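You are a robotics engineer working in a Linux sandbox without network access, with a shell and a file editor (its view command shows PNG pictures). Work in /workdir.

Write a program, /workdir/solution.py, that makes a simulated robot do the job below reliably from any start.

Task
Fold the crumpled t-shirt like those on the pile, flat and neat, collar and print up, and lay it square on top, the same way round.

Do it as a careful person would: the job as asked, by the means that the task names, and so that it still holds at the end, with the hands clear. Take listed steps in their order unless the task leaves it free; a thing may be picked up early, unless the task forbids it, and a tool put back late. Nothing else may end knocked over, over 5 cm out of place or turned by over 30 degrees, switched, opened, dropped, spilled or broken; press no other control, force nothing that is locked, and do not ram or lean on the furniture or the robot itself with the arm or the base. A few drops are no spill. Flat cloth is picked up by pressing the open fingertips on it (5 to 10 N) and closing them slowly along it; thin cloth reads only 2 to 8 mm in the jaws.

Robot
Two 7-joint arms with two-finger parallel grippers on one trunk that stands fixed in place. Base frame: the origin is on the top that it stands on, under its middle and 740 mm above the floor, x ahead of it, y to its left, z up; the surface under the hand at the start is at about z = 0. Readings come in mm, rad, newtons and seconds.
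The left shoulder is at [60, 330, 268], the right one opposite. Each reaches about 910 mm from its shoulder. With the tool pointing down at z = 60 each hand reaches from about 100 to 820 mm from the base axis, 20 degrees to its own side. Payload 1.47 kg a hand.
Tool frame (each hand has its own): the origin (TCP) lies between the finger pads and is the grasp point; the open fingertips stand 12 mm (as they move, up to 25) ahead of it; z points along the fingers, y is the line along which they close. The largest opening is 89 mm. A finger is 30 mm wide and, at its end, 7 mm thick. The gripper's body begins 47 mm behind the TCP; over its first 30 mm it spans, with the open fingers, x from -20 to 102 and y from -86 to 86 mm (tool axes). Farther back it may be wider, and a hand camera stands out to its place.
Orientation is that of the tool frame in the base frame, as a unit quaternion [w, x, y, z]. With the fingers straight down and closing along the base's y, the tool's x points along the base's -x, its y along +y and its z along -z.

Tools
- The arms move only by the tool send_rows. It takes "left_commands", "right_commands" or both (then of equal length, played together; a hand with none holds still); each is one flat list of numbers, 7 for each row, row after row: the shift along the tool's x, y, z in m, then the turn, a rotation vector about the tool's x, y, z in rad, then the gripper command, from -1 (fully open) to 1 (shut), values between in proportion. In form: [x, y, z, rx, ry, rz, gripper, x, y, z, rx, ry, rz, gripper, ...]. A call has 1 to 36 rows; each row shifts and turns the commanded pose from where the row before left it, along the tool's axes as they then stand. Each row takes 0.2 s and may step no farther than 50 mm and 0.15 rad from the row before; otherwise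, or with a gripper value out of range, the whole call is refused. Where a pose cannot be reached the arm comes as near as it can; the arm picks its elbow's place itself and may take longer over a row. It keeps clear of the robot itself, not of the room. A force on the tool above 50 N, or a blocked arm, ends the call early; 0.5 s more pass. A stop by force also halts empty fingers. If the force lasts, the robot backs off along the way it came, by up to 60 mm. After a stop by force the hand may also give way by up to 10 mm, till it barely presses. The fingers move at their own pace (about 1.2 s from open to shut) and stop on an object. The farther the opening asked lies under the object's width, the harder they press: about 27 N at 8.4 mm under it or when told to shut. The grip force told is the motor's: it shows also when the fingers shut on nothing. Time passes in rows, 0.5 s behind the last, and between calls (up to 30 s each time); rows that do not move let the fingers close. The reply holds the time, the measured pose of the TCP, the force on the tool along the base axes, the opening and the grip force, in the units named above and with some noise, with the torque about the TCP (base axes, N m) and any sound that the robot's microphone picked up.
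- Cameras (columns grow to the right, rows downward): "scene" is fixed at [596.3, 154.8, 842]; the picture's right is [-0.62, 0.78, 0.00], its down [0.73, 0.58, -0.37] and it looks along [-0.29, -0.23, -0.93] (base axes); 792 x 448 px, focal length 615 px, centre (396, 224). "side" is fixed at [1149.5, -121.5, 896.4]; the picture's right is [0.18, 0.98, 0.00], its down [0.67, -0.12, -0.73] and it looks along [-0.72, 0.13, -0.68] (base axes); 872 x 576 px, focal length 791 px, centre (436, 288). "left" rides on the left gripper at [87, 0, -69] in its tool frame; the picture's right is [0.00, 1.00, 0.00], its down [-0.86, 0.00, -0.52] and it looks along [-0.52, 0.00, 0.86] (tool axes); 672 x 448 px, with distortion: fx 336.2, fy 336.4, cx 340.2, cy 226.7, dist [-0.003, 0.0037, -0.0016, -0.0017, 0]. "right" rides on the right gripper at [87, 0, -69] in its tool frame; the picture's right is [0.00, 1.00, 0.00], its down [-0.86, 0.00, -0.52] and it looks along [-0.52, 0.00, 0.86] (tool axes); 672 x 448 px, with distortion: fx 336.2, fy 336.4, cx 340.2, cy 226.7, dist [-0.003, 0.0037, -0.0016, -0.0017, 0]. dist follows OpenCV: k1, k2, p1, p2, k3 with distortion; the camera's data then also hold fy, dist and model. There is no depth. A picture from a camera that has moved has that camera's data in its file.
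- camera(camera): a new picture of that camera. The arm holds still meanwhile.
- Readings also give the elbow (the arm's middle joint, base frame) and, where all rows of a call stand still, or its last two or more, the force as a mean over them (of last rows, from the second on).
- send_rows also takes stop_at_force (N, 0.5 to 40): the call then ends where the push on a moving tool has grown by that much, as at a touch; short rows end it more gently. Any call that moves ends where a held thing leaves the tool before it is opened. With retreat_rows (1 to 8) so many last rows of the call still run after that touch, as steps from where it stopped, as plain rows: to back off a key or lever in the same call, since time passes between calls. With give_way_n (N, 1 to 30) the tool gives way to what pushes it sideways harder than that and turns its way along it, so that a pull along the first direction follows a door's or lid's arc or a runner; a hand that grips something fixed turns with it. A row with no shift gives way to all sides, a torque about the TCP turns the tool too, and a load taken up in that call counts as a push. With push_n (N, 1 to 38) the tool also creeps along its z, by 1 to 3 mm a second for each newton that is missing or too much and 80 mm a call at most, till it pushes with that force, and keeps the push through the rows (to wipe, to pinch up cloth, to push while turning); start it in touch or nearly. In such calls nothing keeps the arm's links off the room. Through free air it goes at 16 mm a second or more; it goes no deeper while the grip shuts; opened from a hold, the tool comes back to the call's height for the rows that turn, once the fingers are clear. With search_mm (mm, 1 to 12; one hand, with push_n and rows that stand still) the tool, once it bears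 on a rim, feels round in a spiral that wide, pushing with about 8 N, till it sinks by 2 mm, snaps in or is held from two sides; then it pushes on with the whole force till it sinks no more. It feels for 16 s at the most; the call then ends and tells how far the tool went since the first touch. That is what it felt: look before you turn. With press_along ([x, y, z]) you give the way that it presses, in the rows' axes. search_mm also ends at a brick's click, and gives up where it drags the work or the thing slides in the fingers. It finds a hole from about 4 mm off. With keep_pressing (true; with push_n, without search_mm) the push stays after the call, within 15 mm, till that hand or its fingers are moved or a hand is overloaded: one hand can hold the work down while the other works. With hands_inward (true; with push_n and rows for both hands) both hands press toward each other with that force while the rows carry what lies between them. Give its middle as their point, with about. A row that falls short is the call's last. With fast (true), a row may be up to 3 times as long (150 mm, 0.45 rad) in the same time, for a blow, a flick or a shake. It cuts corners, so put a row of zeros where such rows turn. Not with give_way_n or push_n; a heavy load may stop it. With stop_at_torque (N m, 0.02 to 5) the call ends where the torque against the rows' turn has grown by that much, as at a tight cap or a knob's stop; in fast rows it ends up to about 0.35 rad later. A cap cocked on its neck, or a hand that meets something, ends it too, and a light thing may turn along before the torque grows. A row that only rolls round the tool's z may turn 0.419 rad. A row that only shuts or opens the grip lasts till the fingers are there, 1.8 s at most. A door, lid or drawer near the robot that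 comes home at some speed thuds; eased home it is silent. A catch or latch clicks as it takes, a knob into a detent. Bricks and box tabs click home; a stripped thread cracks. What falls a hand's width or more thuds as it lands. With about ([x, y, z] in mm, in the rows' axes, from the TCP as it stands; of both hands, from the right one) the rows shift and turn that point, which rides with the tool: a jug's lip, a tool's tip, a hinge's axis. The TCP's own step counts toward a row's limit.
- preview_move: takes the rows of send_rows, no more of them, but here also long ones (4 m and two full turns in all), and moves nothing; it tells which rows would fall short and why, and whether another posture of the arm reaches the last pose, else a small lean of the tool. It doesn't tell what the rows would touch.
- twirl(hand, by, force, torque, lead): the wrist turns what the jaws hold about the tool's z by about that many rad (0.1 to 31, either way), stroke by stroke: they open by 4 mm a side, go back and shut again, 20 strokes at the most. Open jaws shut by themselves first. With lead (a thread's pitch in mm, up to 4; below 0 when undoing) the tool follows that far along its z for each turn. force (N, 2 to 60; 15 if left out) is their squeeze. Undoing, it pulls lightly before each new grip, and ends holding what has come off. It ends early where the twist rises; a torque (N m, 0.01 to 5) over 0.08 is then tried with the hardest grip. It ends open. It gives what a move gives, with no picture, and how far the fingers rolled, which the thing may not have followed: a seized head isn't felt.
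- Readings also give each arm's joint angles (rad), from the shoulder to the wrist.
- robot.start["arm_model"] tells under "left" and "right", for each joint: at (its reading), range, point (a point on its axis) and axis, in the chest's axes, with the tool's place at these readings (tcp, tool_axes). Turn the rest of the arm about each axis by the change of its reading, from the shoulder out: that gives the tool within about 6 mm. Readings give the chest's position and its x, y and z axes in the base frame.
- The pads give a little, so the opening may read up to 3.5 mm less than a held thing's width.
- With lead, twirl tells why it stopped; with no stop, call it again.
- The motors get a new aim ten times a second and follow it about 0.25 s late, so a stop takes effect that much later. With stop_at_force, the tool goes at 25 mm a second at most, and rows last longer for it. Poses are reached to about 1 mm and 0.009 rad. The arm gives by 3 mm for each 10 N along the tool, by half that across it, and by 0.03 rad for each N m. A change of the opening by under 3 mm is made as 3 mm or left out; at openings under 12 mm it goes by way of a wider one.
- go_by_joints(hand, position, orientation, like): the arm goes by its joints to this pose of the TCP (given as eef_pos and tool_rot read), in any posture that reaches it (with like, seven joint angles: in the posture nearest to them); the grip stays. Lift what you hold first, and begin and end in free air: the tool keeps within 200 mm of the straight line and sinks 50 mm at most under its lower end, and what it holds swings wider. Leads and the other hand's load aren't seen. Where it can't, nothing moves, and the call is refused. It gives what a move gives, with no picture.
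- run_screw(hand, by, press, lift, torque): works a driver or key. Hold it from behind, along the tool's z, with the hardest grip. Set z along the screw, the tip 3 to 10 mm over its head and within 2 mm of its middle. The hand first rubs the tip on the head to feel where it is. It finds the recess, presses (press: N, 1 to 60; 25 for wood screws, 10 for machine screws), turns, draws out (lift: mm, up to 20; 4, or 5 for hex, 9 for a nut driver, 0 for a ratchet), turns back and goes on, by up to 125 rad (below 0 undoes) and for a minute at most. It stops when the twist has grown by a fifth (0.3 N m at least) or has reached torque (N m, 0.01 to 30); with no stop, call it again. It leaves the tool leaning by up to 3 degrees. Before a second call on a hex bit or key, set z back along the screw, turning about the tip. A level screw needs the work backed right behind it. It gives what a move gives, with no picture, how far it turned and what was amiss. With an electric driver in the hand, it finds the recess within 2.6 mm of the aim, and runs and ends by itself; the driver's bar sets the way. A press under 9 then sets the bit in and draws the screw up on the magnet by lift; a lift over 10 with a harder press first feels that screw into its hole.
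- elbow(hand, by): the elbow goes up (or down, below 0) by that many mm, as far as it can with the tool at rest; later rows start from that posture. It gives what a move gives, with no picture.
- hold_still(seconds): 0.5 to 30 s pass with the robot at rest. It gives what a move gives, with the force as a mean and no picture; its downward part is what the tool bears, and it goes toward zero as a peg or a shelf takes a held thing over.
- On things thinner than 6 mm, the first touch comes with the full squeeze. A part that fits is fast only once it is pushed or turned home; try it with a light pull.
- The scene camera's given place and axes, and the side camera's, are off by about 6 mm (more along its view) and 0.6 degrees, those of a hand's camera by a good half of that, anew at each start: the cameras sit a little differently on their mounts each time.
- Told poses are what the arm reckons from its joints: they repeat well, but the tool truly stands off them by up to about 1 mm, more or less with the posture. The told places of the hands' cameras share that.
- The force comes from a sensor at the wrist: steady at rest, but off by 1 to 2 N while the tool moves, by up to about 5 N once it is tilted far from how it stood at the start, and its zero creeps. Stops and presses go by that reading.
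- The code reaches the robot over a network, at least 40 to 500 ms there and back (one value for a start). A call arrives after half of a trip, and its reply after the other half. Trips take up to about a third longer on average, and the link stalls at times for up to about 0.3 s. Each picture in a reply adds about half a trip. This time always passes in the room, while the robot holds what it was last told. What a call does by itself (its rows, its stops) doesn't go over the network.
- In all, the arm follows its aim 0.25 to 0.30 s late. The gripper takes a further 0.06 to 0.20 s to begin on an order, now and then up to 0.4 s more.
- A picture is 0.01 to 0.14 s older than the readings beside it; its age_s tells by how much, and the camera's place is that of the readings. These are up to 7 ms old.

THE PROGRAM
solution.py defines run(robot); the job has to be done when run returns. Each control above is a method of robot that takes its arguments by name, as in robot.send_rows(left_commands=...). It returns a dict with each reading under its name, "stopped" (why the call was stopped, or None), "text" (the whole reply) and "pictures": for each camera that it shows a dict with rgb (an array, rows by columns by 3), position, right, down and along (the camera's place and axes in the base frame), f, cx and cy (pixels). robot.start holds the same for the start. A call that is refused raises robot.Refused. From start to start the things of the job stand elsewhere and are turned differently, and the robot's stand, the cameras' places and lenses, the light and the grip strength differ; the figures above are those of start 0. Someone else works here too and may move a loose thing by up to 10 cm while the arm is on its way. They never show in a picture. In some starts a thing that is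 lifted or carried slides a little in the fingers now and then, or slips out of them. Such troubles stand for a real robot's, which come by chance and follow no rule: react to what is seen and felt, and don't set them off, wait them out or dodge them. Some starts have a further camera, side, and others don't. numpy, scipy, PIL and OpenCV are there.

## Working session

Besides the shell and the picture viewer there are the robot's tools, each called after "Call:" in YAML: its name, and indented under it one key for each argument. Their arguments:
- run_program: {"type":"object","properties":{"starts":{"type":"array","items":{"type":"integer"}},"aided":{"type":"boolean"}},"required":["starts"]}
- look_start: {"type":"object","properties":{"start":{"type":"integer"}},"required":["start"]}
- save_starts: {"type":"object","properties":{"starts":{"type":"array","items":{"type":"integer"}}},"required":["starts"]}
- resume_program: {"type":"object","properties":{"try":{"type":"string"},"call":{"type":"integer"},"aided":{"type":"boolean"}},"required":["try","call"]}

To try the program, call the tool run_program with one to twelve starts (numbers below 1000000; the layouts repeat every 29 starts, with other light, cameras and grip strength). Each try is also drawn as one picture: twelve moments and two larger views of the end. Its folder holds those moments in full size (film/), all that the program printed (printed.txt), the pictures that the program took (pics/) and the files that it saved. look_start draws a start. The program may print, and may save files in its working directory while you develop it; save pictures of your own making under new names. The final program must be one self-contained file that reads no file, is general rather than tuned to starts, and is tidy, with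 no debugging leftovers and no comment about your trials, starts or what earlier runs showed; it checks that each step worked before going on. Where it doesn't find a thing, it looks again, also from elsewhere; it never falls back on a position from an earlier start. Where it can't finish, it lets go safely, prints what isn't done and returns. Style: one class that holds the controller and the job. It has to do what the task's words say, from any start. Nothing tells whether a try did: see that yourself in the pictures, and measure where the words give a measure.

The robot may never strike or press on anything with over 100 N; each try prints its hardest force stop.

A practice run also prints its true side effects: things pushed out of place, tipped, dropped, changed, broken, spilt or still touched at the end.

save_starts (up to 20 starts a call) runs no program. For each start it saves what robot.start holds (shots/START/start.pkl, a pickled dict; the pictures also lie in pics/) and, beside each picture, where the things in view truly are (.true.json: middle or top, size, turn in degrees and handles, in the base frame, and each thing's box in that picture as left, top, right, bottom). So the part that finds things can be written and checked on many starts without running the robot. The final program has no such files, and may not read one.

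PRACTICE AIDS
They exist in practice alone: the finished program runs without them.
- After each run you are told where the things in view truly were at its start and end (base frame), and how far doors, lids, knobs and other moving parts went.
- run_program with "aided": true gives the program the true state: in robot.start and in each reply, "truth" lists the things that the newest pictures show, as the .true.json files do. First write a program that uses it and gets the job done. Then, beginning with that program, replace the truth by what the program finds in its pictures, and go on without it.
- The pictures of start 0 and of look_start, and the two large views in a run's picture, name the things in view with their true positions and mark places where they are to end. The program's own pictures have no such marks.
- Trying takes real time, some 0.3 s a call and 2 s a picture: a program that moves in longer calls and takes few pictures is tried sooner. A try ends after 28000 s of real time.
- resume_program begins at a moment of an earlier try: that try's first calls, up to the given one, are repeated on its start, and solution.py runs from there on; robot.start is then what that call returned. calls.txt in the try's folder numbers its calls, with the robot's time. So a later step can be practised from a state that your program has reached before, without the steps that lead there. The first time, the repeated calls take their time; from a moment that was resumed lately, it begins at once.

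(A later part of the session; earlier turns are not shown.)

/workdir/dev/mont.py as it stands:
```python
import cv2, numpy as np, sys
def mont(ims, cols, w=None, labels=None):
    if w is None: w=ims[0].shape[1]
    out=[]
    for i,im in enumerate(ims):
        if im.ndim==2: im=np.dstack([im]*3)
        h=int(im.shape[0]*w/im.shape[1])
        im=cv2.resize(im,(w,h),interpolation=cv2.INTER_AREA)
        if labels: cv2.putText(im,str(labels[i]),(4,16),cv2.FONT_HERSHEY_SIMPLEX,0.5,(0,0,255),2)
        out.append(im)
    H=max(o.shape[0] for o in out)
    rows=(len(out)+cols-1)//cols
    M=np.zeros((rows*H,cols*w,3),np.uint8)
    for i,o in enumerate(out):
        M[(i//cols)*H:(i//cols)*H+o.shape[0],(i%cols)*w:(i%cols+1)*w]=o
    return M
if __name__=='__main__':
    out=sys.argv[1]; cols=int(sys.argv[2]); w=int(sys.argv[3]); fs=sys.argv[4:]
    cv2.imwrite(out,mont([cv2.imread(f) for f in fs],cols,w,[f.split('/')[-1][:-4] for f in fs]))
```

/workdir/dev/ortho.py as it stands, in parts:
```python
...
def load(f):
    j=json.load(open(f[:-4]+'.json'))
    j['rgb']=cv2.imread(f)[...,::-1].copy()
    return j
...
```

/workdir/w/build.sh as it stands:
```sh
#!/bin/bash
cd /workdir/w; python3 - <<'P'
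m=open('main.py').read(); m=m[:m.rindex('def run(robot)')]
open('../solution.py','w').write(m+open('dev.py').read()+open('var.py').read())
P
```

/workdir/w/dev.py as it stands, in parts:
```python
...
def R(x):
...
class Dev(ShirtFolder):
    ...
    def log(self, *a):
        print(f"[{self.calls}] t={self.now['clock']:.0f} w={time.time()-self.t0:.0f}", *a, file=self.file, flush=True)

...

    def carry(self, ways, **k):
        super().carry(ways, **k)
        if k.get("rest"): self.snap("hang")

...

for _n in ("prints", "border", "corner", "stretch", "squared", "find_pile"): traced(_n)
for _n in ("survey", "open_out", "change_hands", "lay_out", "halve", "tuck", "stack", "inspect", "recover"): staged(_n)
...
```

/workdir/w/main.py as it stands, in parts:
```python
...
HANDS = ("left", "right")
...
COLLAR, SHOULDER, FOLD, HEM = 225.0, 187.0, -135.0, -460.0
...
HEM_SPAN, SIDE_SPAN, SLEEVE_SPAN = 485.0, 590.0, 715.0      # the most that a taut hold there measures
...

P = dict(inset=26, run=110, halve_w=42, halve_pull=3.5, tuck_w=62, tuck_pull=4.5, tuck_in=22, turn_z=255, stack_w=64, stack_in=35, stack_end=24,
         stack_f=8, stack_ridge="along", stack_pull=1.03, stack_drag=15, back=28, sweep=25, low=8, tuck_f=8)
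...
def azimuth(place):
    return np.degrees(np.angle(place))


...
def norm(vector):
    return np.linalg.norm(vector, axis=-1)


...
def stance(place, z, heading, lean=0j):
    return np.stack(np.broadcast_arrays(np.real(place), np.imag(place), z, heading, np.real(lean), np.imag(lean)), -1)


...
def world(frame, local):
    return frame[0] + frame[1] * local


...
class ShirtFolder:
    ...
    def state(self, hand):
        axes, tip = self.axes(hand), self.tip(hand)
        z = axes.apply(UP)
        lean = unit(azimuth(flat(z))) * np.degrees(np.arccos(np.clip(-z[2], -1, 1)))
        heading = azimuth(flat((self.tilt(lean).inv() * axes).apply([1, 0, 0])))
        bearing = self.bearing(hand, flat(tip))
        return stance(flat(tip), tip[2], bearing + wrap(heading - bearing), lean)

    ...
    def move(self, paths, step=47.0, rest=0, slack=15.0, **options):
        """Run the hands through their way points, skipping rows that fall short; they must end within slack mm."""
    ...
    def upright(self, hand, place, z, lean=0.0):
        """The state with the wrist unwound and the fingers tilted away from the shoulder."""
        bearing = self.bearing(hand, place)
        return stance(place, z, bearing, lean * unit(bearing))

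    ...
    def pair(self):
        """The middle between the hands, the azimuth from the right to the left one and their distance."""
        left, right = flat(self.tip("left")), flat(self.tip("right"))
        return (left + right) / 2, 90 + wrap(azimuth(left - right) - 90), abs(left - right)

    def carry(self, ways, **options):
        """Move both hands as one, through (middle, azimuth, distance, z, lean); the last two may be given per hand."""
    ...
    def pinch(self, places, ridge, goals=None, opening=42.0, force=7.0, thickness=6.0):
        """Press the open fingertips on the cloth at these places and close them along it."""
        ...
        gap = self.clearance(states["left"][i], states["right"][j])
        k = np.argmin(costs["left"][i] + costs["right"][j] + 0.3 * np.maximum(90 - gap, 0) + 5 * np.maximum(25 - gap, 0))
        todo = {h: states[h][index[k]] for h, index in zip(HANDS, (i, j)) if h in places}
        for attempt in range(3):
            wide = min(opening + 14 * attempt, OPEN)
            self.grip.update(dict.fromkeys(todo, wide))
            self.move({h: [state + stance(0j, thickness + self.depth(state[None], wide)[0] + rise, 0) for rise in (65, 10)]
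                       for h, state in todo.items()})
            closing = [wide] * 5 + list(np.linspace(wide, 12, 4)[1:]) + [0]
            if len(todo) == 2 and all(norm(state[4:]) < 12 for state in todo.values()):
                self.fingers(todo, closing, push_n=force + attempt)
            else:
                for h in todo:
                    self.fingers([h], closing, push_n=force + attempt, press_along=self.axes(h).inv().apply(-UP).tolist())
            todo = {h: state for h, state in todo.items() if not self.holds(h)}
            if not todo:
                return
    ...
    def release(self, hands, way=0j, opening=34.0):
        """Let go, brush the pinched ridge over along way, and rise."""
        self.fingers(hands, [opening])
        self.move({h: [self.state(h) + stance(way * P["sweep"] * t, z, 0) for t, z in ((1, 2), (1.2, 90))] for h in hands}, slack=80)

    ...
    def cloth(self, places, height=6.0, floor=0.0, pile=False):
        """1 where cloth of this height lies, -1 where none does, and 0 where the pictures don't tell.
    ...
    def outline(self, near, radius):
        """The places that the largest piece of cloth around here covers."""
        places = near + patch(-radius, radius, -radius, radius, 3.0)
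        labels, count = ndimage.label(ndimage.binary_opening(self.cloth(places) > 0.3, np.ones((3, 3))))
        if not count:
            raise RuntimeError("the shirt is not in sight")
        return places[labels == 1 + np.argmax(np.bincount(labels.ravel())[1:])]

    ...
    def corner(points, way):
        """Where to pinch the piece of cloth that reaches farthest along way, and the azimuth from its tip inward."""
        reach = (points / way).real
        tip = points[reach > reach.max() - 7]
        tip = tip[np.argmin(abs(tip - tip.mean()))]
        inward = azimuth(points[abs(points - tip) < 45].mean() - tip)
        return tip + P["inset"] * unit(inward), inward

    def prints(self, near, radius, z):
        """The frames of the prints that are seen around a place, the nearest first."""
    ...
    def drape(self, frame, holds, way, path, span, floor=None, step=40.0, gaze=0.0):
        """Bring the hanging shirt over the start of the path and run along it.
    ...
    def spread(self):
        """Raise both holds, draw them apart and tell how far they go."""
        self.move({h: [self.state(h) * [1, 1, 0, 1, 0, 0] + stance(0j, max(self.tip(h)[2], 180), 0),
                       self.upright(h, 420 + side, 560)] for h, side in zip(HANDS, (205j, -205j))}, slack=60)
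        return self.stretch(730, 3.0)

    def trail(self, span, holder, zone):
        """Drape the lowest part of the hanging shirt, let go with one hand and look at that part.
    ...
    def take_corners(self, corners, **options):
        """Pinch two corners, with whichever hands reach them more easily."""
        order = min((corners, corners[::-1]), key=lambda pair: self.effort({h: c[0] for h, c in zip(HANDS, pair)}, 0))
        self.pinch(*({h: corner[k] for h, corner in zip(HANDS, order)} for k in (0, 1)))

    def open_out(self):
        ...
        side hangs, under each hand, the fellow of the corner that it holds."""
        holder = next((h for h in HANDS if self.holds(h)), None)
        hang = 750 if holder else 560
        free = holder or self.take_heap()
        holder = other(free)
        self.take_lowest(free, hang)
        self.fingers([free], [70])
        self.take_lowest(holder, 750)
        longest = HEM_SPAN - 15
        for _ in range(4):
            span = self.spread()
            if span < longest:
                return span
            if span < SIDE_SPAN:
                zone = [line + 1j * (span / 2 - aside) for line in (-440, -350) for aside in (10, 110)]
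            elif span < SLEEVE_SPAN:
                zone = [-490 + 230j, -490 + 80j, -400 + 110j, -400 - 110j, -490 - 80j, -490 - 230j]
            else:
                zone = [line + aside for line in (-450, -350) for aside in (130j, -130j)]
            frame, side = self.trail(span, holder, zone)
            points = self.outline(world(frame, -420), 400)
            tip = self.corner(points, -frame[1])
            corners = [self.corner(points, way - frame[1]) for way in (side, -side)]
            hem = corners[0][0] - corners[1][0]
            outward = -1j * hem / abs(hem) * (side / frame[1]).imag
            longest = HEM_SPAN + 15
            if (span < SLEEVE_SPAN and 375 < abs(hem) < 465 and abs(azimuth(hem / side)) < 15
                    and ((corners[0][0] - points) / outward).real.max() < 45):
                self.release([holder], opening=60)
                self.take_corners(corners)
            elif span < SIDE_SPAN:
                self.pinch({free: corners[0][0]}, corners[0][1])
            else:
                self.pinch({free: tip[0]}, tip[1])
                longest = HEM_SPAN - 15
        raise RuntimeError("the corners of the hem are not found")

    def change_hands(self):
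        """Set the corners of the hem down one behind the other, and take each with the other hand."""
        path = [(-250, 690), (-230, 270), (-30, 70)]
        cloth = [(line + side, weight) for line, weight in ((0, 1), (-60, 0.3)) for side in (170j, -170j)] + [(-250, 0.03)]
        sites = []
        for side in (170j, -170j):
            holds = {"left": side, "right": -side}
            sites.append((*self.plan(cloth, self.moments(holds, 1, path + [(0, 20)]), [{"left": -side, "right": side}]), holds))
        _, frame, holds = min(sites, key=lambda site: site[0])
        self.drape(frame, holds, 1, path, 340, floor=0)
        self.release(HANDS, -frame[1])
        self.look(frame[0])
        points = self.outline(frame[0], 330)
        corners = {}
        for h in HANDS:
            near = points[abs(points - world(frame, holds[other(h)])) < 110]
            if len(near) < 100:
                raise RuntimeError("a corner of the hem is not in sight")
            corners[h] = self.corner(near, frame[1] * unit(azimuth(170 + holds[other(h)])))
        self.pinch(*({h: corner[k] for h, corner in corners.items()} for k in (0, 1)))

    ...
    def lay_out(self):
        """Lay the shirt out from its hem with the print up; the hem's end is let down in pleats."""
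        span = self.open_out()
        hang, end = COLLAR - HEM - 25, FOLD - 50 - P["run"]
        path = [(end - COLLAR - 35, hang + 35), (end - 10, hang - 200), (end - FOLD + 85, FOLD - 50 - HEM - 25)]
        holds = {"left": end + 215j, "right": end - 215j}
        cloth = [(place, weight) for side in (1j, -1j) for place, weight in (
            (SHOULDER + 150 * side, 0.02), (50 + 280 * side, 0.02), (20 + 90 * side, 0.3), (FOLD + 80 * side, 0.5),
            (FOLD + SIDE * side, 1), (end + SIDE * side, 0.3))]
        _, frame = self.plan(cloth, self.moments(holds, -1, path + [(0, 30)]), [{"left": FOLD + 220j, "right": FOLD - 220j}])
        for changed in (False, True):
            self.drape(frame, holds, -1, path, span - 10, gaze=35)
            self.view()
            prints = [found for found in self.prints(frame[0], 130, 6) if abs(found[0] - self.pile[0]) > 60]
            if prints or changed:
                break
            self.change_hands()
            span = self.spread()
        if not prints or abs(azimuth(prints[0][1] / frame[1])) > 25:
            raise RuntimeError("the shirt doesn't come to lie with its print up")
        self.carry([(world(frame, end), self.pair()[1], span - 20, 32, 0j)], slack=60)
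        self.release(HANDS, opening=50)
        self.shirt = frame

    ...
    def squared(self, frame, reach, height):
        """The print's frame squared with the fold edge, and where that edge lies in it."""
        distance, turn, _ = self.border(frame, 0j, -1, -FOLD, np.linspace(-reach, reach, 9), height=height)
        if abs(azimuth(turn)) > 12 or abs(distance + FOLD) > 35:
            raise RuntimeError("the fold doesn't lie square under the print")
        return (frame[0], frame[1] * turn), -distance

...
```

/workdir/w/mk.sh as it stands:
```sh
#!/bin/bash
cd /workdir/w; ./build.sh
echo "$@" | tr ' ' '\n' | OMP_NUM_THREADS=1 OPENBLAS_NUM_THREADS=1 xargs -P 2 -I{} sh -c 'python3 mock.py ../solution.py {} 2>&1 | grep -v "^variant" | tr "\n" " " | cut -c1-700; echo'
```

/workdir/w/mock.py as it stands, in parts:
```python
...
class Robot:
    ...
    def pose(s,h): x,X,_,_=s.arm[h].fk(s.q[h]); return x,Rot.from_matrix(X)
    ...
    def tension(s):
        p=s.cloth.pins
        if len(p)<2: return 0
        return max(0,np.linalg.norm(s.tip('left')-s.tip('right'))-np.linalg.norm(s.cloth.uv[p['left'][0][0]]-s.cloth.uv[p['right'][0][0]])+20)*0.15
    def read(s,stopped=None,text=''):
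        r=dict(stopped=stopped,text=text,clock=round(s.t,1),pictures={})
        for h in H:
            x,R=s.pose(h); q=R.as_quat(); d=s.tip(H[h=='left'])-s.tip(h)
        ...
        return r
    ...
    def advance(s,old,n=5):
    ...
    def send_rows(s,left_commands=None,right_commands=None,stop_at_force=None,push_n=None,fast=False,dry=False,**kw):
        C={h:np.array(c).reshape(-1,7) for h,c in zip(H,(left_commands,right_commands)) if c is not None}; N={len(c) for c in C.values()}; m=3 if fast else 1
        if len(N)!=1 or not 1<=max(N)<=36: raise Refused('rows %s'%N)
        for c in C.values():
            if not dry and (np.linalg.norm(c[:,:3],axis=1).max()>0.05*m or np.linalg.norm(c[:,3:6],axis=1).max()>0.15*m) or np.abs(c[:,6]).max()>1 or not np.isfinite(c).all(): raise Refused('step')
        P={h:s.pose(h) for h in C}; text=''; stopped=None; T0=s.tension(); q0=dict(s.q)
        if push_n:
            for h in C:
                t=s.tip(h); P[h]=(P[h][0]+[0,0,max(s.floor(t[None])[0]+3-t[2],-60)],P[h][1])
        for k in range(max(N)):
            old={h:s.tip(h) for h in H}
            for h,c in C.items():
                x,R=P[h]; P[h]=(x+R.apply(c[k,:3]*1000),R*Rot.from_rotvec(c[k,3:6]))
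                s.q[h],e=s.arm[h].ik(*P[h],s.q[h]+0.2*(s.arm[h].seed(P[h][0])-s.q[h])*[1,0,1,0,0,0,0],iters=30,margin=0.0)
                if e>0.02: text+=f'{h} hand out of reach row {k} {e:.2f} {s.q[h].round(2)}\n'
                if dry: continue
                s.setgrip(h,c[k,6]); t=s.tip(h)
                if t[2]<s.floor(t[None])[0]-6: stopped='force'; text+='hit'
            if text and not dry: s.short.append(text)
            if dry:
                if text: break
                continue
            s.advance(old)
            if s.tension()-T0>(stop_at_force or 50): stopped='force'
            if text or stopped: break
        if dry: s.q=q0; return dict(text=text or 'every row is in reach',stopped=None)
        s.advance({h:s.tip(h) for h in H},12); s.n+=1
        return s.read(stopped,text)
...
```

View /tmp/a.png

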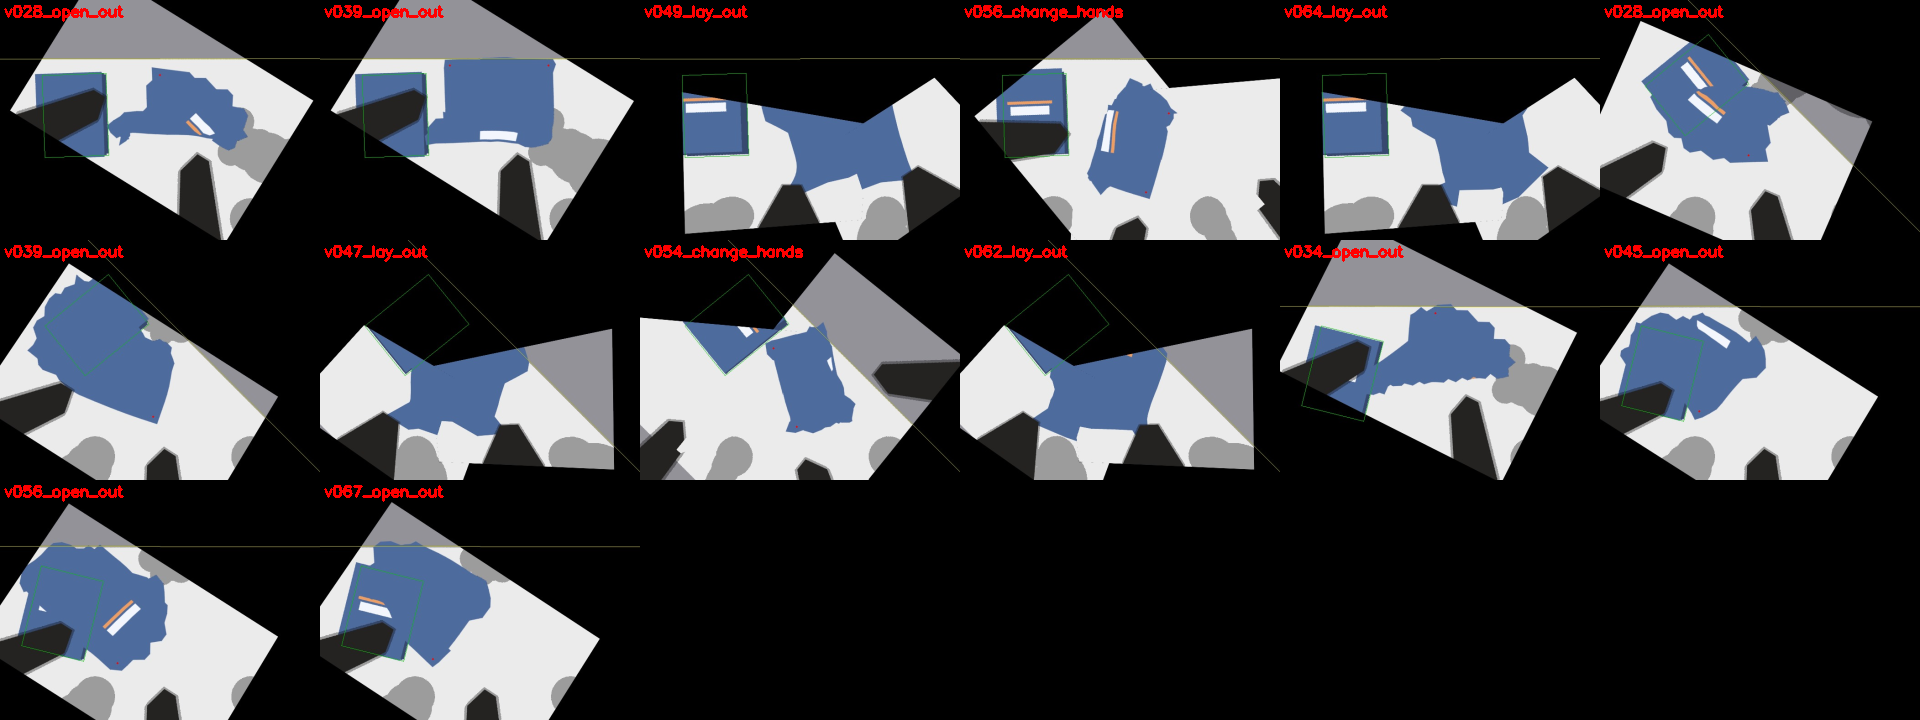

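```bash
cd /workdir/w; python3 - <<'E'
s=open('main.py').read()
s=s.replace('''        self.move({h: [self.state(h) * [1, 1, 0, 1, 0, 0] + stance(0j, max(self.tip(h)[2], 180), 0),
                       self.upright(h, 420 + side, 560)] for h, side in zip(HANDS, (205j, -205j))}, slack=60)
''','''        half = 0.5j * np.clip(norm(self.tip("left") - self.tip("right")) - 30, 340, 560)
        self.move({h: [self.state(h) * [1, 1, 0, 1, 0, 0] + stance(0j, max(self.tip(h)[2], 180), 0),
                       self.upright(h, 420 + side, 560)] for h, side in zip(HANDS, (half, -half))}, slack=60)
''')
a=s.index("        longest = HEM_SPAN - 15\n        for _ in range(4):"); b=s.index("    def change_hands")
s=s[:a]+'''        longest = HEM_SPAN - 15
        for attempt in range(7):
            span = self.spread()
            if HEM_SPAN - 85 < span < longest:
                return span
            if attempt > 1:
                holder, free = free, holder
            if span < SIDE_SPAN:
                zone = [line + 1j * (span / 2 - aside) for line in (-440, -350) for aside in (10, 110)]
            elif span < SLEEVE_SPAN and attempt:
                zone = [-490 + 230j, -490 + 80j, -400 + 110j, -400 - 110j, -490 - 80j, -490 - 230j]
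            else:
                zone = [line + aside for line in (-450, -350) for aside in (130j, -130j)]
            frame, side = self.trail(span, holder, zone)
            points = self.outline(world(frame, -420), 400)
            tip = self.corner(points, -frame[1])
            corners = [self.corner(points, way - frame[1]) for way in (side, -side)]
            hem = corners[0][0] - corners[1][0]
            outward = -1j * hem / abs(hem) * (side / frame[1]).imag
            longest = HEM_SPAN + 15
            if (span < SLEEVE_SPAN and 375 < abs(hem) < 465 and abs(azimuth(hem / side)) < 15
                    and ((corners[0][0] - points) / outward).real.max() < 45):
                self.release([holder], opening=60)
                self.take_corners(corners)
            elif span < SIDE_SPAN:
                self.pinch({free: corners[0][0]}, corners[0][1])
            else:
                self.pinch({free: tip[0]}, tip[1])
                longest = HEM_SPAN - 15
        raise RuntimeError("the corners of the hem are not found")

'''+s[b:]
s=s.replace('''        path = [(end - COLLAR - 35, hang + 35), (end - 10, hang - 200), (end - FOLD + 85, FOLD - 50 - HEM - 25)]
''','''        path = [(end - COLLAR - 35, hang + 35), (end - 10, hang - 200), (end + 130, hang - 325), (end + 220, hang - 410)]
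''')
s=s.replace("self.drape(frame, holds, -1, path, span - 10, gaze=35)","self.drape(frame, holds, -1, path[:-1], span - 10, gaze=35)")
s=s.replace('''        self.carry([(world(frame, end), self.pair()[1], span - 20, 32, 0j)], slack=60)
''','''        self.carry([(world(frame, end - offset), self.pair()[1], span - 15, z, 0j) for offset, z in (path[-1], (0, 32))], slack=60)
''')
open('main.py','w').write(s)
s=open('mock.py').read()
s=s.replace("""        P={h:s.pose(h) for h in C}; text=''""","""        if stop_at_force:
            C={h:np.repeat(c*([.2]*6+[1]),5,0) for h,c in C.items()}; N={5*max(N)}
        P={h:s.pose(h) for h in C}; text=''""")
s=s.replace("            s.advance(old)\n            if s.tension()","            s.advance(old,5)\n            if s.tension()")
s=s.replace("-s.cloth.uv[p['right'][0][0]])+20)*0.15","-s.cloth.uv[p['right'][0][0]])+5)*0.15")
open('mock.py','w').write(s)
E
./mk.sh 0 13 17 2 15 6; for n in 0 13 17 2 15 6; do echo "#### $n"; grep -E "HELD|STRETCH|FAILED|=====" mock/$n/log.txt | cut -c1-200; done
```

```text
Starting over: the shirt doesn't come to lie with its print up clock 147.6 stage recover None == 0 t=148 u -823..-221 v -239..190 short [] 

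Starting over: the fold doesn't lie square under the print clock 197.9 stage recover None == 13 t=198 u -723..-334 v -159..245 short [] 

Starting over: the shirt doesn't come to lie with its print up clock 142.2 stage recover None == 17 t=142 u -685..-178 v -247..202 short [] 

Starting over: the fold doesn't lie square under the print clock 169.1 stage recover None == 2 t=170 u -652..-256 v -289..-47 short [] 

Starting over: the shirt doesn't come to lie with its print up clock 140.6 stage recover None == 15 t=141 u -591..15 v -202..217 short [] 

Starting over: the shirt doesn't come to lie with its print up clock 147.2 stage recover None == 6 t=147 u -439..41 v -213..304 short [] 

#### 0
[0] t=0 w=0 ===== survey
[4] t=6 w=2 ===== lay_out
[4] t=6 w=2 ===== open_out
[12] t=25 w=4    HELD {'left': [[204, 0]], 'right': [[238, 505]]}
[19] t=43 w=7    HELD {'right': [[238, 505]], 'left': [[-204, 0], [-204, 36]]}
[21] t=51 w=7    STRETCH 686.0
[30] t=67 w=10    HELD {'right': [[238, 505]], 'left': [[-322, 505]]}
[32] t=76 w=10    STRETCH 580.4
[41] t=95 w=13    HELD {'right': [[238, 505]], 'left': [[204, 36]]}
[43] t=104 w=14    STRETCH 489.3
[47] t=111 w=15 ===== change_hands
[56] t=132 w=18    HELD {'left': [[322, 469]], 'right': [[238, 0]]}
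[58] t=139 w=19    STRETCH 495.5
[62] t=146 w=20 FAILED the shirt doesn't come to lie with its print up
[62] t=146 w=20 ===== recover
#### 13
[0] t=0 w=0 ===== survey
[7] t=9 w=3 ===== lay_out
[7] t=9 w=3 ===== open_out
[18] t=30 w=5    HELD {'left': [[-204, 36]], 'right': [[-280, 577]]}
[25] t=48 w=7    HELD {'right': [[-280, 577]], 'left': [[136, 0]]}
[27] t=57 w=8    STRETCH 730.0
[36] t=72 w=10    HELD {'right': [[-280, 577]], 'left': [[238, 541]]}
[38] t=80 w=11    STRETCH 534.4
[47] t=98 w=13    HELD {'right': [[-280, 577]], 'left': [[-238, 72], [-204, 72]]}
[49] t=105 w=14    STRETCH 528.3
[58] t=125 w=17    HELD {'left': [[-238, 72], [-204, 72]], 'right': [[204, 72]]}
[60] t=133 w=18    STRETCH 466.5
[67] t=145 w=20 ===== halve
[72] t=153 w=21    HELD {'left': [[-238, 324], [-204, 324]], 'right': [[238, 324], [204, 324]]}
[74] t=157 w=22    STRETCH 495.6
[78] t=166 w=23 ===== tuck
[83] t=175 w=24    HELD {'left': [[-170, 613], [-136, 36]], 'right': [[-136, 324], [-136, 288], [-136, 361]]}
[85] t=178 w=25    STRETCH 311.6
[89] t=192 w=26 ===== stack
[92] t=195 w=27 FAILED the fold doesn't lie square under the print
[92] t=195 w=27 ===== recover
#### 17
[0] t=0 w=0 ===== survey
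[4] t=6 w=2 ===== lay_out
[4] t=6 w=2 ===== open_out
[12] t=25 w=4    HELD {'left': [[-136, 72]], 'right': [[-238, 577]]}
[19] t=44 w=6    HELD {'right': [[-238, 577]], 'left': [[238, 0], [238, 36]]}
[21] t=52 w=7    STRETCH 730.1
[30] t=68 w=10    HELD {'right': [[-238, 577]], 'left': [[-238, 36]]}
[32] t=76 w=11    STRETCH 559.5
[41] t=93 w=13    HELD {'right': [[-238, 577]], 'left': [[204, 577]]}
[43] t=100 w=14    STRETCH 466.6
[47] t=107 w=15 ===== change_hands
[56] t=128 w=18    HELD {'left': [[-204, 613]], 'right': [[204, 613], [170, 613]]}
[58] t=134 w=19    STRETCH 427.7
[62] t=140 w=20 FAILED the shirt doesn't come to lie with its print up
[62] t=140 w=20 ===== recover
#### 2
[0] t=0 w=0 ===== survey
[4] t=6 w=2 ===== lay_out
[4] t=6 w=2 ===== open_out
[12] t=25 w=4    HELD {'left': [[204, 72]], 'right': [[170, 613]]}
[19] t=43 w=7    HELD {'right': [[170, 613]], 'left': [[-102, 0], [-102, 36]]}
[21] t=51 w=8    STRETCH 687.3
[30] t=67 w=10    HELD {'right': [[170, 613]], 'left': [[-322, 505]]}
[32] t=74 w=11    STRETCH 524.8
[43] t=98 w=13    HELD {'left': [[-204, 0]], 'right': [[238, 72], [204, 72]]}
[45] t=105 w=14    STRETCH 470.9
[52] t=117 w=16 ===== halve
[57] t=125 w=17    HELD {'left': [[-204, 288]], 'right': [[238, 324], [204, 324]]}
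[59] t=128 w=17    STRETCH 466.9
[63] t=136 w=18 ===== tuck
[68] t=146 w=20    HELD {'left': [[170, 288], [136, 288], [136, 361], [170, 361]], 'right': [[170, 0], [136, 613]]}
[70] t=149 w=20    STRETCH 304.8
[74] t=163 w=22 ===== stack
[77] t=166 w=23 FAILED the fold doesn't lie square under the print
[77] t=166 w=23 ===== recover
#### 15
[0] t=0 w=0 ===== survey
[4] t=6 w=2 ===== lay_out
[4] t=6 w=2 ===== open_out
[12] t=25 w=4    HELD {'left': [[-68, 685]], 'right': [[238, 252]]}
[19] t=42 w=6    HELD {'right': [[238, 252]], 'left': [[-238, 613]]}
[21] t=49 w=7    STRETCH 612.5
[30] t=65 w=9    HELD {'right': [[238, 252]], 'left': [[-170, 36]]}
[32] t=72 w=10    STRETCH 485.8
[41] t=90 w=13    HELD {'right': [[238, 252]], 'left': [[68, 649]]}
[43] t=96 w=14    STRETCH 447.1
[47] t=103 w=15 ===== change_hands
[56] t=124 w=18    HELD {'left': [[238, 216]], 'right': [[34, 685]]}
[58] t=132 w=18    STRETCH 527.8
[62] t=139 w=20 FAILED the shirt doesn't come to lie with its print up
[62] t=139 w=20 ===== recover
#### 6
[0] t=0 w=0 ===== survey
[4] t=6 w=2 ===== lay_out
[4] t=6 w=2 ===== open_out
[12] t=26 w=4    HELD {'left': [[-322, 541]], 'right': [[-170, 36]]}
[19] t=43 w=6    HELD {'right': [[-170, 36]], 'left': [[322, 505]]}
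[21] t=52 w=7    STRETCH 695.4
[30] t=67 w=9    HELD {'right': [[-170, 36]], 'left': [[-280, 541]]}
[32] t=75 w=10    STRETCH 534.5
[41] t=93 w=13    HELD {'right': [[-170, 36]], 'left': [[238, 0]]}
[43] t=99 w=14    STRETCH 427.6
[47] t=106 w=15 ===== change_hands
[56] t=130 w=17    HELD {'left': [[-238, 0], [-204, 0]], 'right': [[204, 36]]}
[58] t=139 w=18    STRETCH 466.5
[62] t=145 w=20 FAILED the shirt doesn't come to lie with its print up
[62] t=145 w=20 ===== recover
```

```bash
cd /workdir; python3 dev/mont.py /tmp/a.png 6 320 w/mock/6/v0[4-9]*.jpg w/mock/2/v0[4-9]*.jpg w/mock/13/v0[6-9]*.jpg; sed -n '/^\[43\]/,$p' w/mock/6/log.txt | cut -c1-250 | grep -v CORNER | tail -32
```

```text
[43] t=99 w=14      send force |l [420, 214, 560, -24, 7, -3] w=3.0 F=[0.0, -3.4, -0.0] q=[0.4, -0.1, -0.0, 1.1, 0.0, 2.0, -0.1] |r [420, -214, 560, 24, 7, 3] w=3.0 F=[-0.0, 3.4, 0.0] q=[0.3, -0.1, -0.0, 1.1, 0.0, 2.0, -0.1]
[43] t=99 w=14    STRETCH 427.6
[43] t=99 w=14    PLAN [60.6, [(474, 144), '-12.0deg']]
[44] t=102 w=14      send  |l [772, 294, 695, -36, 73, -4] w=3.0 F=[-0.4, -1.9, -0.0] q=[0.1, 0.2, -0.0, 1.1, 0.0, 0.6, -0.6] |r [685, -114, 695, 12, 61, 21] w=3.0 F=[0.4, 1.9, 0.0] q=[0.3, 0.1, 0.0, 1.1, -0.0, 0.8, 0.1]
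[45] t=106 w=15      send  |l [390, 375, 335, -36, 30, -8] w=3.0 F=[-0.4, -1.9, -0.0] q=[-0.1, -1.0, -0.1, 2.6, 0.1, 1.0, -0.9] |r [303, -33, 335, 12, 34, -7] w=3.0 F=[0.4, 1.9, 0.0] q=[0.8, -0.5, 0.3, 2.3, -0.5, 1.3, 1.1]
[47] t=106 w=15    PRINTS []
[47] t=106 w=15 ===== change_hands
[47] t=106 w=15    PLAN [199.0, [(342, 114), '90.0deg']]
[47] t=106 w=15    PLAN [20.3, [(336, 156), '108.0deg']]
[48] t=111 w=16      send  |l [575, -29, 690, -96, 48, -34] w=3.0 F=[-0.0, -0.0, 0.0] q=[0.6, 0.1, 0.1, 1.1, -0.0, 1.0, -1.1] |r [252, -134, 690, -48, 23, 24] w=3.0 F=[0.0, 0.0, -0.0] q=[0.8, -0.4, 0.0, 1.1, 0.0, 1.9, 1.6]
[48] t=111 w=16 GAP 16
[49] t=115 w=16      send  |l [498, 209, 59, -96, 9, -27] w=3.0 F=[-0.0, -0.0, -0.0] q=[0.2, 0.1, -0.1, 2.4, 0.9, 0.6, -2.3] |r [174, 103, 19, -48, 9, -27] w=3.0 F=[0.0, 0.0, 0.0] q=[1.3, 0.6, 0.1, 1.8, -0.3, 1.2, 2.4]
[50] t=116 w=17      send  |l [498, 209, 59, -96, 9, -27] w=34.0 F=[-0.0, -0.0, -0.0] q=[0.2, 0.1, -0.1, 2.4, 0.9, 0.6, -2.3] |r [174, 103, 19, -48, 9, -27] w=34.0 F=[0.0, 0.0, 0.0] q=[1.3, 0.6, 0.1, 1.8, -0.3, 1.2, 2.4]
[51] t=117 w=17      send  |l [507, 180, 149, -96, 9, -27] w=34.0 F=[-0.0, -0.0, -0.0] q=[0.2, -0.1, -0.1, 2.4, 0.7, 0.7, -2.0] |r [184, 75, 109, -48, 9, -27] w=34.0 F=[0.0, 0.0, 0.0] q=[1.3, 0.3, 0.1, 1.9, -0.3, 1.4, 2.4]
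[52] t=121 w=17      send  |l [319, 308, 435, -5, 23, -2] w=89.0 F=[-0.0, -0.0, -0.0] q=[-0.1, -1.0, 0.1, 2.2, 0.1, 1.5, -0.1] |r [272, -71, 435, 51, 20, 24] w=89.0 F=[0.0, 0.0, 0.0] q=[1.2, -0.9, -0.2, 2.3, -0.2, 1.2, 0.2]
[54] t=121 w=17 PINCH {'l': (163, 73), 'r': (502, 181)} [{'l': -31.7, 'r': -116.0}] {}
[55] t=127 w=17      send  |l [163, 73, 19, -212, -9, 5] w=42.0 F=[0.0, 0.0, -0.0] q=[1.2, -0.1, -0.1, 2.8, 0.1, 0.6, -2.7] |r [501, 180, 16, 64, 0, 0] w=42.0 F=[-0.0, -0.0, 0.0] q=[0.9, 0.9, 0.0, 1.2, -0.0, 1.0, -0.3]
[56] t=130 w=17      send  |l [163, 73, 3, -212, -9, 5] w=3.0 F=[0.0, 0.0, 0.0] q=[1.2, -0.1, -0.0, 2.8, 0.2, 0.6, -2.7] |r [501, 180, 3, 64, 0, 0] w=3.0 F=[-0.0, -0.0, -0.0] q=[0.9, 1.0, 0.0, 1.2, -0.0, 1.0, -0.3]
[56] t=130 w=17    HELD {'left': [[-238, 0], [-204, 0]], 'right': [[204, 36]]}
[57] t=136 w=18      send  |l [420, 170, 560, -24, 9, -4] w=3.0 F=[-0.0, -0.0, -0.0] q=[0.4, -0.1, 0.0, 1.1, 0.0, 2.0, -0.0] |r [420, -170, 560, 24, 9, 4] w=3.0 F=[0.0, 0.0, 0.0] q=[0.5, -0.1, -0.0, 1.1, -0.0, 2.0, 0.0]
[58] t=139 w=18      send force |l [420, 233, 560, -24, 7, -3] w=3.0 F=[-0.0, -4.2, -0.0] q=[0.3, -0.1, -0.0, 1.1, 0.0, 2.0, -0.2] |r [420, -233, 560, 24, 7, 3] w=3.0 F=[0.0, 4.2, 0.0] q=[0.3, -0.1, -0.0, 1.1, 0.0, 2.0, -0.2]
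[58] t=139 w=18    STRETCH 466.5
[59] t=142 w=19      send  |l [776, 313, 695, -36, 74, -2] w=3.0 F=[-0.6, -2.6, -0.0] q=[0.0, 0.2, -0.0, 1.1, 0.0, 0.5, -0.6] |r [681, -133, 695, 12, 60, 19] w=3.0 F=[0.6, 2.6, 0.0] q=[0.3, 0.1, 0.0, 1.1, -0.0, 0.8, 0.1]
[60] t=145 w=19      send  |l [394, 394, 335, -36, 32, -8] w=3.0 F=[-0.6, -2.6, -0.0] q=[-0.2, -0.9, -0.2, 2.6, 0.2, 1.0, -1.0] |r [299, -52, 335, 12, 34, -7] w=3.0 F=[0.6, 2.6, 0.0] q=[0.8, -0.6, 0.3, 2.3, -0.4, 1.2, 1.0]
[62] t=145 w=20    PRINTS []
[62] t=145 w=20 FAILED the shirt doesn't come to lie with its print up
[62] t=145 w=20 ===== recover
[63] t=146 w=20      send  |l [394, 394, 335, -36, 32, -8] w=3.0 F=[-0.0, -0.0, -0.0] q=[-0.2, -0.9, -0.2, 2.6, 0.2, 1.0, -1.0] |r [299, -53, 335, 12, 34, -7] w=89.0 F=[0.0, 0.0, 0.0] q=[0.8, -0.6, 0.3, 2.3, -0.4, 1.3, 1.0]
[64] t=147 w=20      send  |l [394, 394, 335, -36, 32, -8] w=3.0 F=[-0.0, -0.0, -0.0] q=[-0.2, -0.9, -0.2, 2.6, 0.2, 1.0, -1.0] |r [299, -53, 335, 12, 34, -7] w=89.0 F=[0.0, 0.0, 0.0] q=[0.9, -0.6, 0.3, 2.3, -0.5, 1.3, 1.0]
```

View /tmp/a.png

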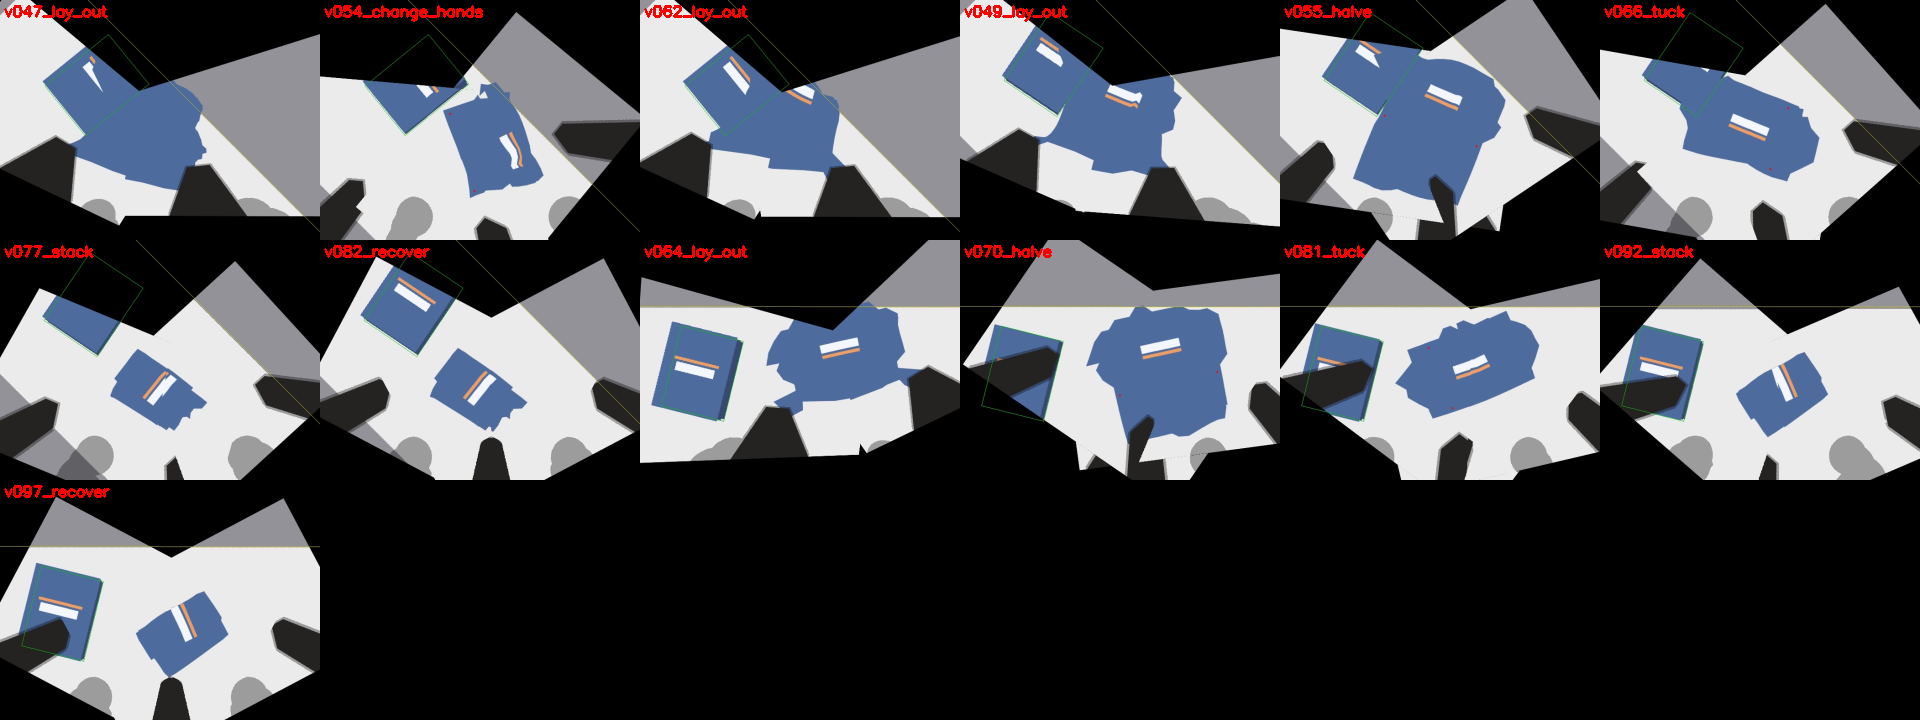

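```bash
cd /workdir/w; python3 - <<'E'
s=open('main.py').read()
s=s.replace("(end + 130, hang - 325), (end + 220, hang - 410)]","(end + 100, hang - 295), (end + 220, hang - 410)]")
s=s.replace("path[:-1], span - 10, gaze=35)","path[:-1], span - 10, gaze=48)")
s=s.replace("for found in self.prints(frame[0], 130, 6) if","for found in self.prints(frame[0], 190, 6) if")
s=s.replace("list(np.linspace(wide, 12, 4)[1:])","list(np.linspace(wide, 12, 1 + int((wide - 12) / P[\"close\"]))[1:])")
s=s.replace("P = dict(inset=26,","P = dict(close=9.9, inset=26,")
open('main.py','w').write(s)
s=open('dev.py').read()
s=s.replace("""    def carry(self, ways, **k):""","""    def squared(self, frame, *a):
        try: result = super().squared(frame, *a)
        except RuntimeError as e:
            self.log("IGNORED", e); result = frame, FOLD
        self.log("   SQUARED", R(result))
        return result

    def carry(self, ways, **k):""")
s=s.replace('"stretch", "squared", "find_pile"','"stretch", "find_pile"')
open('dev.py','w').write(s)
E
./mk.sh 2 13 6 19 7 1 18 21 5 3; python3 - <<'E'
import pickle,glob,json
L=json.load(open('/workdir/dev/layouts.json'))
for f in sorted(glob.glob('/workdir/shots/*/start.pkl'),key=lambda f:int(f.split('/')[-2])):
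    n=int(f.split('/')[-2]); s=pickle.load(open(f,'rb')); l=L[str(n%29)]
    print(n,'side' in s['pictures'],round(s['pictures']['scene']['position'][0]),l['ang'],l['pile'],round(l['yaw']),l['edge'],l['heap'])
E
```

```text
clock 194.0 stage inspect [-135.0, 219.0, 91.0, 140.9] == 2 t=194 u -132..168 v -179..190 short [] 

clock 222.6 stage inspect [-131.1, 214.0, 140.6, 103.0] == 13 t=223 u -152..196 v -188..179 short [] 

Starting over: a pinch stays empty clock 167.6 stage recover None == 6 t=168 u -602..82 v -326..272 short [] 

Starting over: the corners of the hem are not found clock 226.8 stage recover None == 19 t=227 u -526..-144 v 60..387 short [] 

Starting over: the shirt doesn't come to lie with its print up clock 142.8 stage recover None == 7 t=143 u -548..-58 v -64..251 short [] 

Starting over: the shirt doesn't come to lie with its print up clock 123.1 stage recover None == 1 t=123 u -465..92 v 71..415 short [] 

Starting over: the shirt doesn't come to lie with its print up clock 127.4 stage recover None == 18 t=127 u -355..89 v -559..12 short [] 

Starting over: a pinch stays empty clock 161.3 stage recover None == 21 t=161 u -671..-24 v -269..280 short [] 

clock 292.6 stage inspect [-132.9, 217.0, 100.5, 142.9] == 5 t=293 u -186..175 v -185..177 short [] 

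Starting over: a hand fell short of its goal Traceback (most recent call last):   File "../solution.py", line 904, in work     step()     ~~~~^^   File "../solution.py", line 1036, in method     result = getattr(ShirtFolder, name)(self, *a, **k)   File "../solution.py", line 892, in inspect     self.look(world(self.pile, PILE_MIDDLE))     ~~~~~~~~~^^^^^^^^^^^^^^^^^^^^^^^^^^^^^^^   File "../solution.py", line 412, in look     self.move({h: [states[h][k]] for h in hands}, rest=1, slack=200)     ~~~~~~~~~^^^^^^^^^^^^^^^^^^^^^^^^^^^^^^^^^^^^^^^^^^^^^^^^^^^^^^^   File "../solution.py", line 1005, in move     super().move(paths, *a, **k)     ~~~~~~~~~~~~^^^^^^^^^^^^^^^^   File "../solution.py", li

0 True 596 0 [494.0, 420.0] 92 744.0 [550.0, 38.0]
1 True 342 45 [483.0, 410.0] 35 350.0 [224.0, 40.0]
2 True 458 45 [717.0, 341.0] 56 602.0 [558.0, -30.0]
3 True 722 45 [699.0, 350.0] 28 552.0 [491.0, 13.0]
4 True 419 45 [600.0, 359.0] 49 494.0 [417.0, -45.0]
5 True 586 45 [603.0, 247.0] 42 546.0 [479.0, -3.0]
6 True 533 45 [628.0, 328.0] 39 450.0 [401.0, 161.0]
7 True 372 45 [573.0, 362.0] 46 396.0 [309.0, 87.0]
8 True 610 45 [637.0, 283.0] 31 550.0 [414.0, -42.0]
9 True 188 45 [740, 360] 57 546.0 [482.0, 129.0]
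10 True 456 45 [578.0, 318.0] 61 450.0 [337.0, 7.0]
11 True 441 45 [674.0, 444.0] 50 448.0 [490.0, 159.0]
12 True 319 45 [560.0, 492.0] 58 398.0 [372.0, 159.0]
13 True 218 0 [414.0, 477.0] 76 710.0 [485.0, 84.0]
14 True 593 45 [668.0, 319.0] 42 598.0 [474.0, -108.0]
15 True 441 45 [674.0, 364.0] 40 500.0 [439.0, 32.0]
16 True 520 45 [728, 356] 44 500.0 [516.0, 56.0]
17 True 663 0 [492.0, 332.0] 94 746.0 [554.0, 35.0]
18 True 165 90 [636.0, -207.0] 7 446.0 [178.0, -164.0]
19 True 469 45 [453.0, 282.0] 45 446.0 [268.0, -35.0]
20 True 470 45 [416.0, 274.0] 48 394.0 [248.0, -7.0]
21 True 573 45 [608.0, 197.0] 54 598.0 [458.0, -142.0]
22 True 616 45 [652.0, 377.0] 52 448.0 [431.0, 83.0]
23 True 557 0 [479.0, 420.0] 77 752.0 [535.0, -49.0]
24 True 414 45 [626.0, 220.0] 45 596.0 [490.0, -72.0]
25 True 647 0 [493.0, 323.0] 81 758.0 [546.0, -119.0]
26 True 623 0 [401.0, 357.0] 82 746.0 [550.0, -45.0]
27 True 608 45 [725, 379] 64 548.0 [550.0, 91.0]
28 True 532 45 [640, 315] 40 596.0 [439.0, -20.0]
29 True 558 0 [494.0, 420.0] 92 744.0 [550.0, 38.0]
30 True 336 45 [483.0, 410.0] 35 350.0 [224.0, 40.0]
31 True 623 45 [717.0, 341.0] 56 602.0 [558.0, -30.0]
42 True 549 0 [414.0, 477.0] 76 710.0 [485.0, 84.0]
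46 True 556 0 [492.0, 332.0] 94 746.0 [554.0, 35.0]
52 True 590 0 [479.0, 420.0] 77 752.0 [535.0, -49.0]
54 True 600 0 [493.0, 323.0] 81 758.0 [546.0, -119.0]
55 True 515 0 [401.0, 357.0] 82 746.0 [550.0, -45.0]
58 True 655 0 [494.0, 420.0] 92 744.0 [550.0, 38.0]
75 True 630 0 [492.0, 332.0] 94 746.0 [554.0, 35.0]
81 True 572 0 [479.0, 420.0] 77 752.0 [535.0, -49.0]
83 True 477 0 [493.0, 323.0] 81 758.0 [546.0, -119.0]
```

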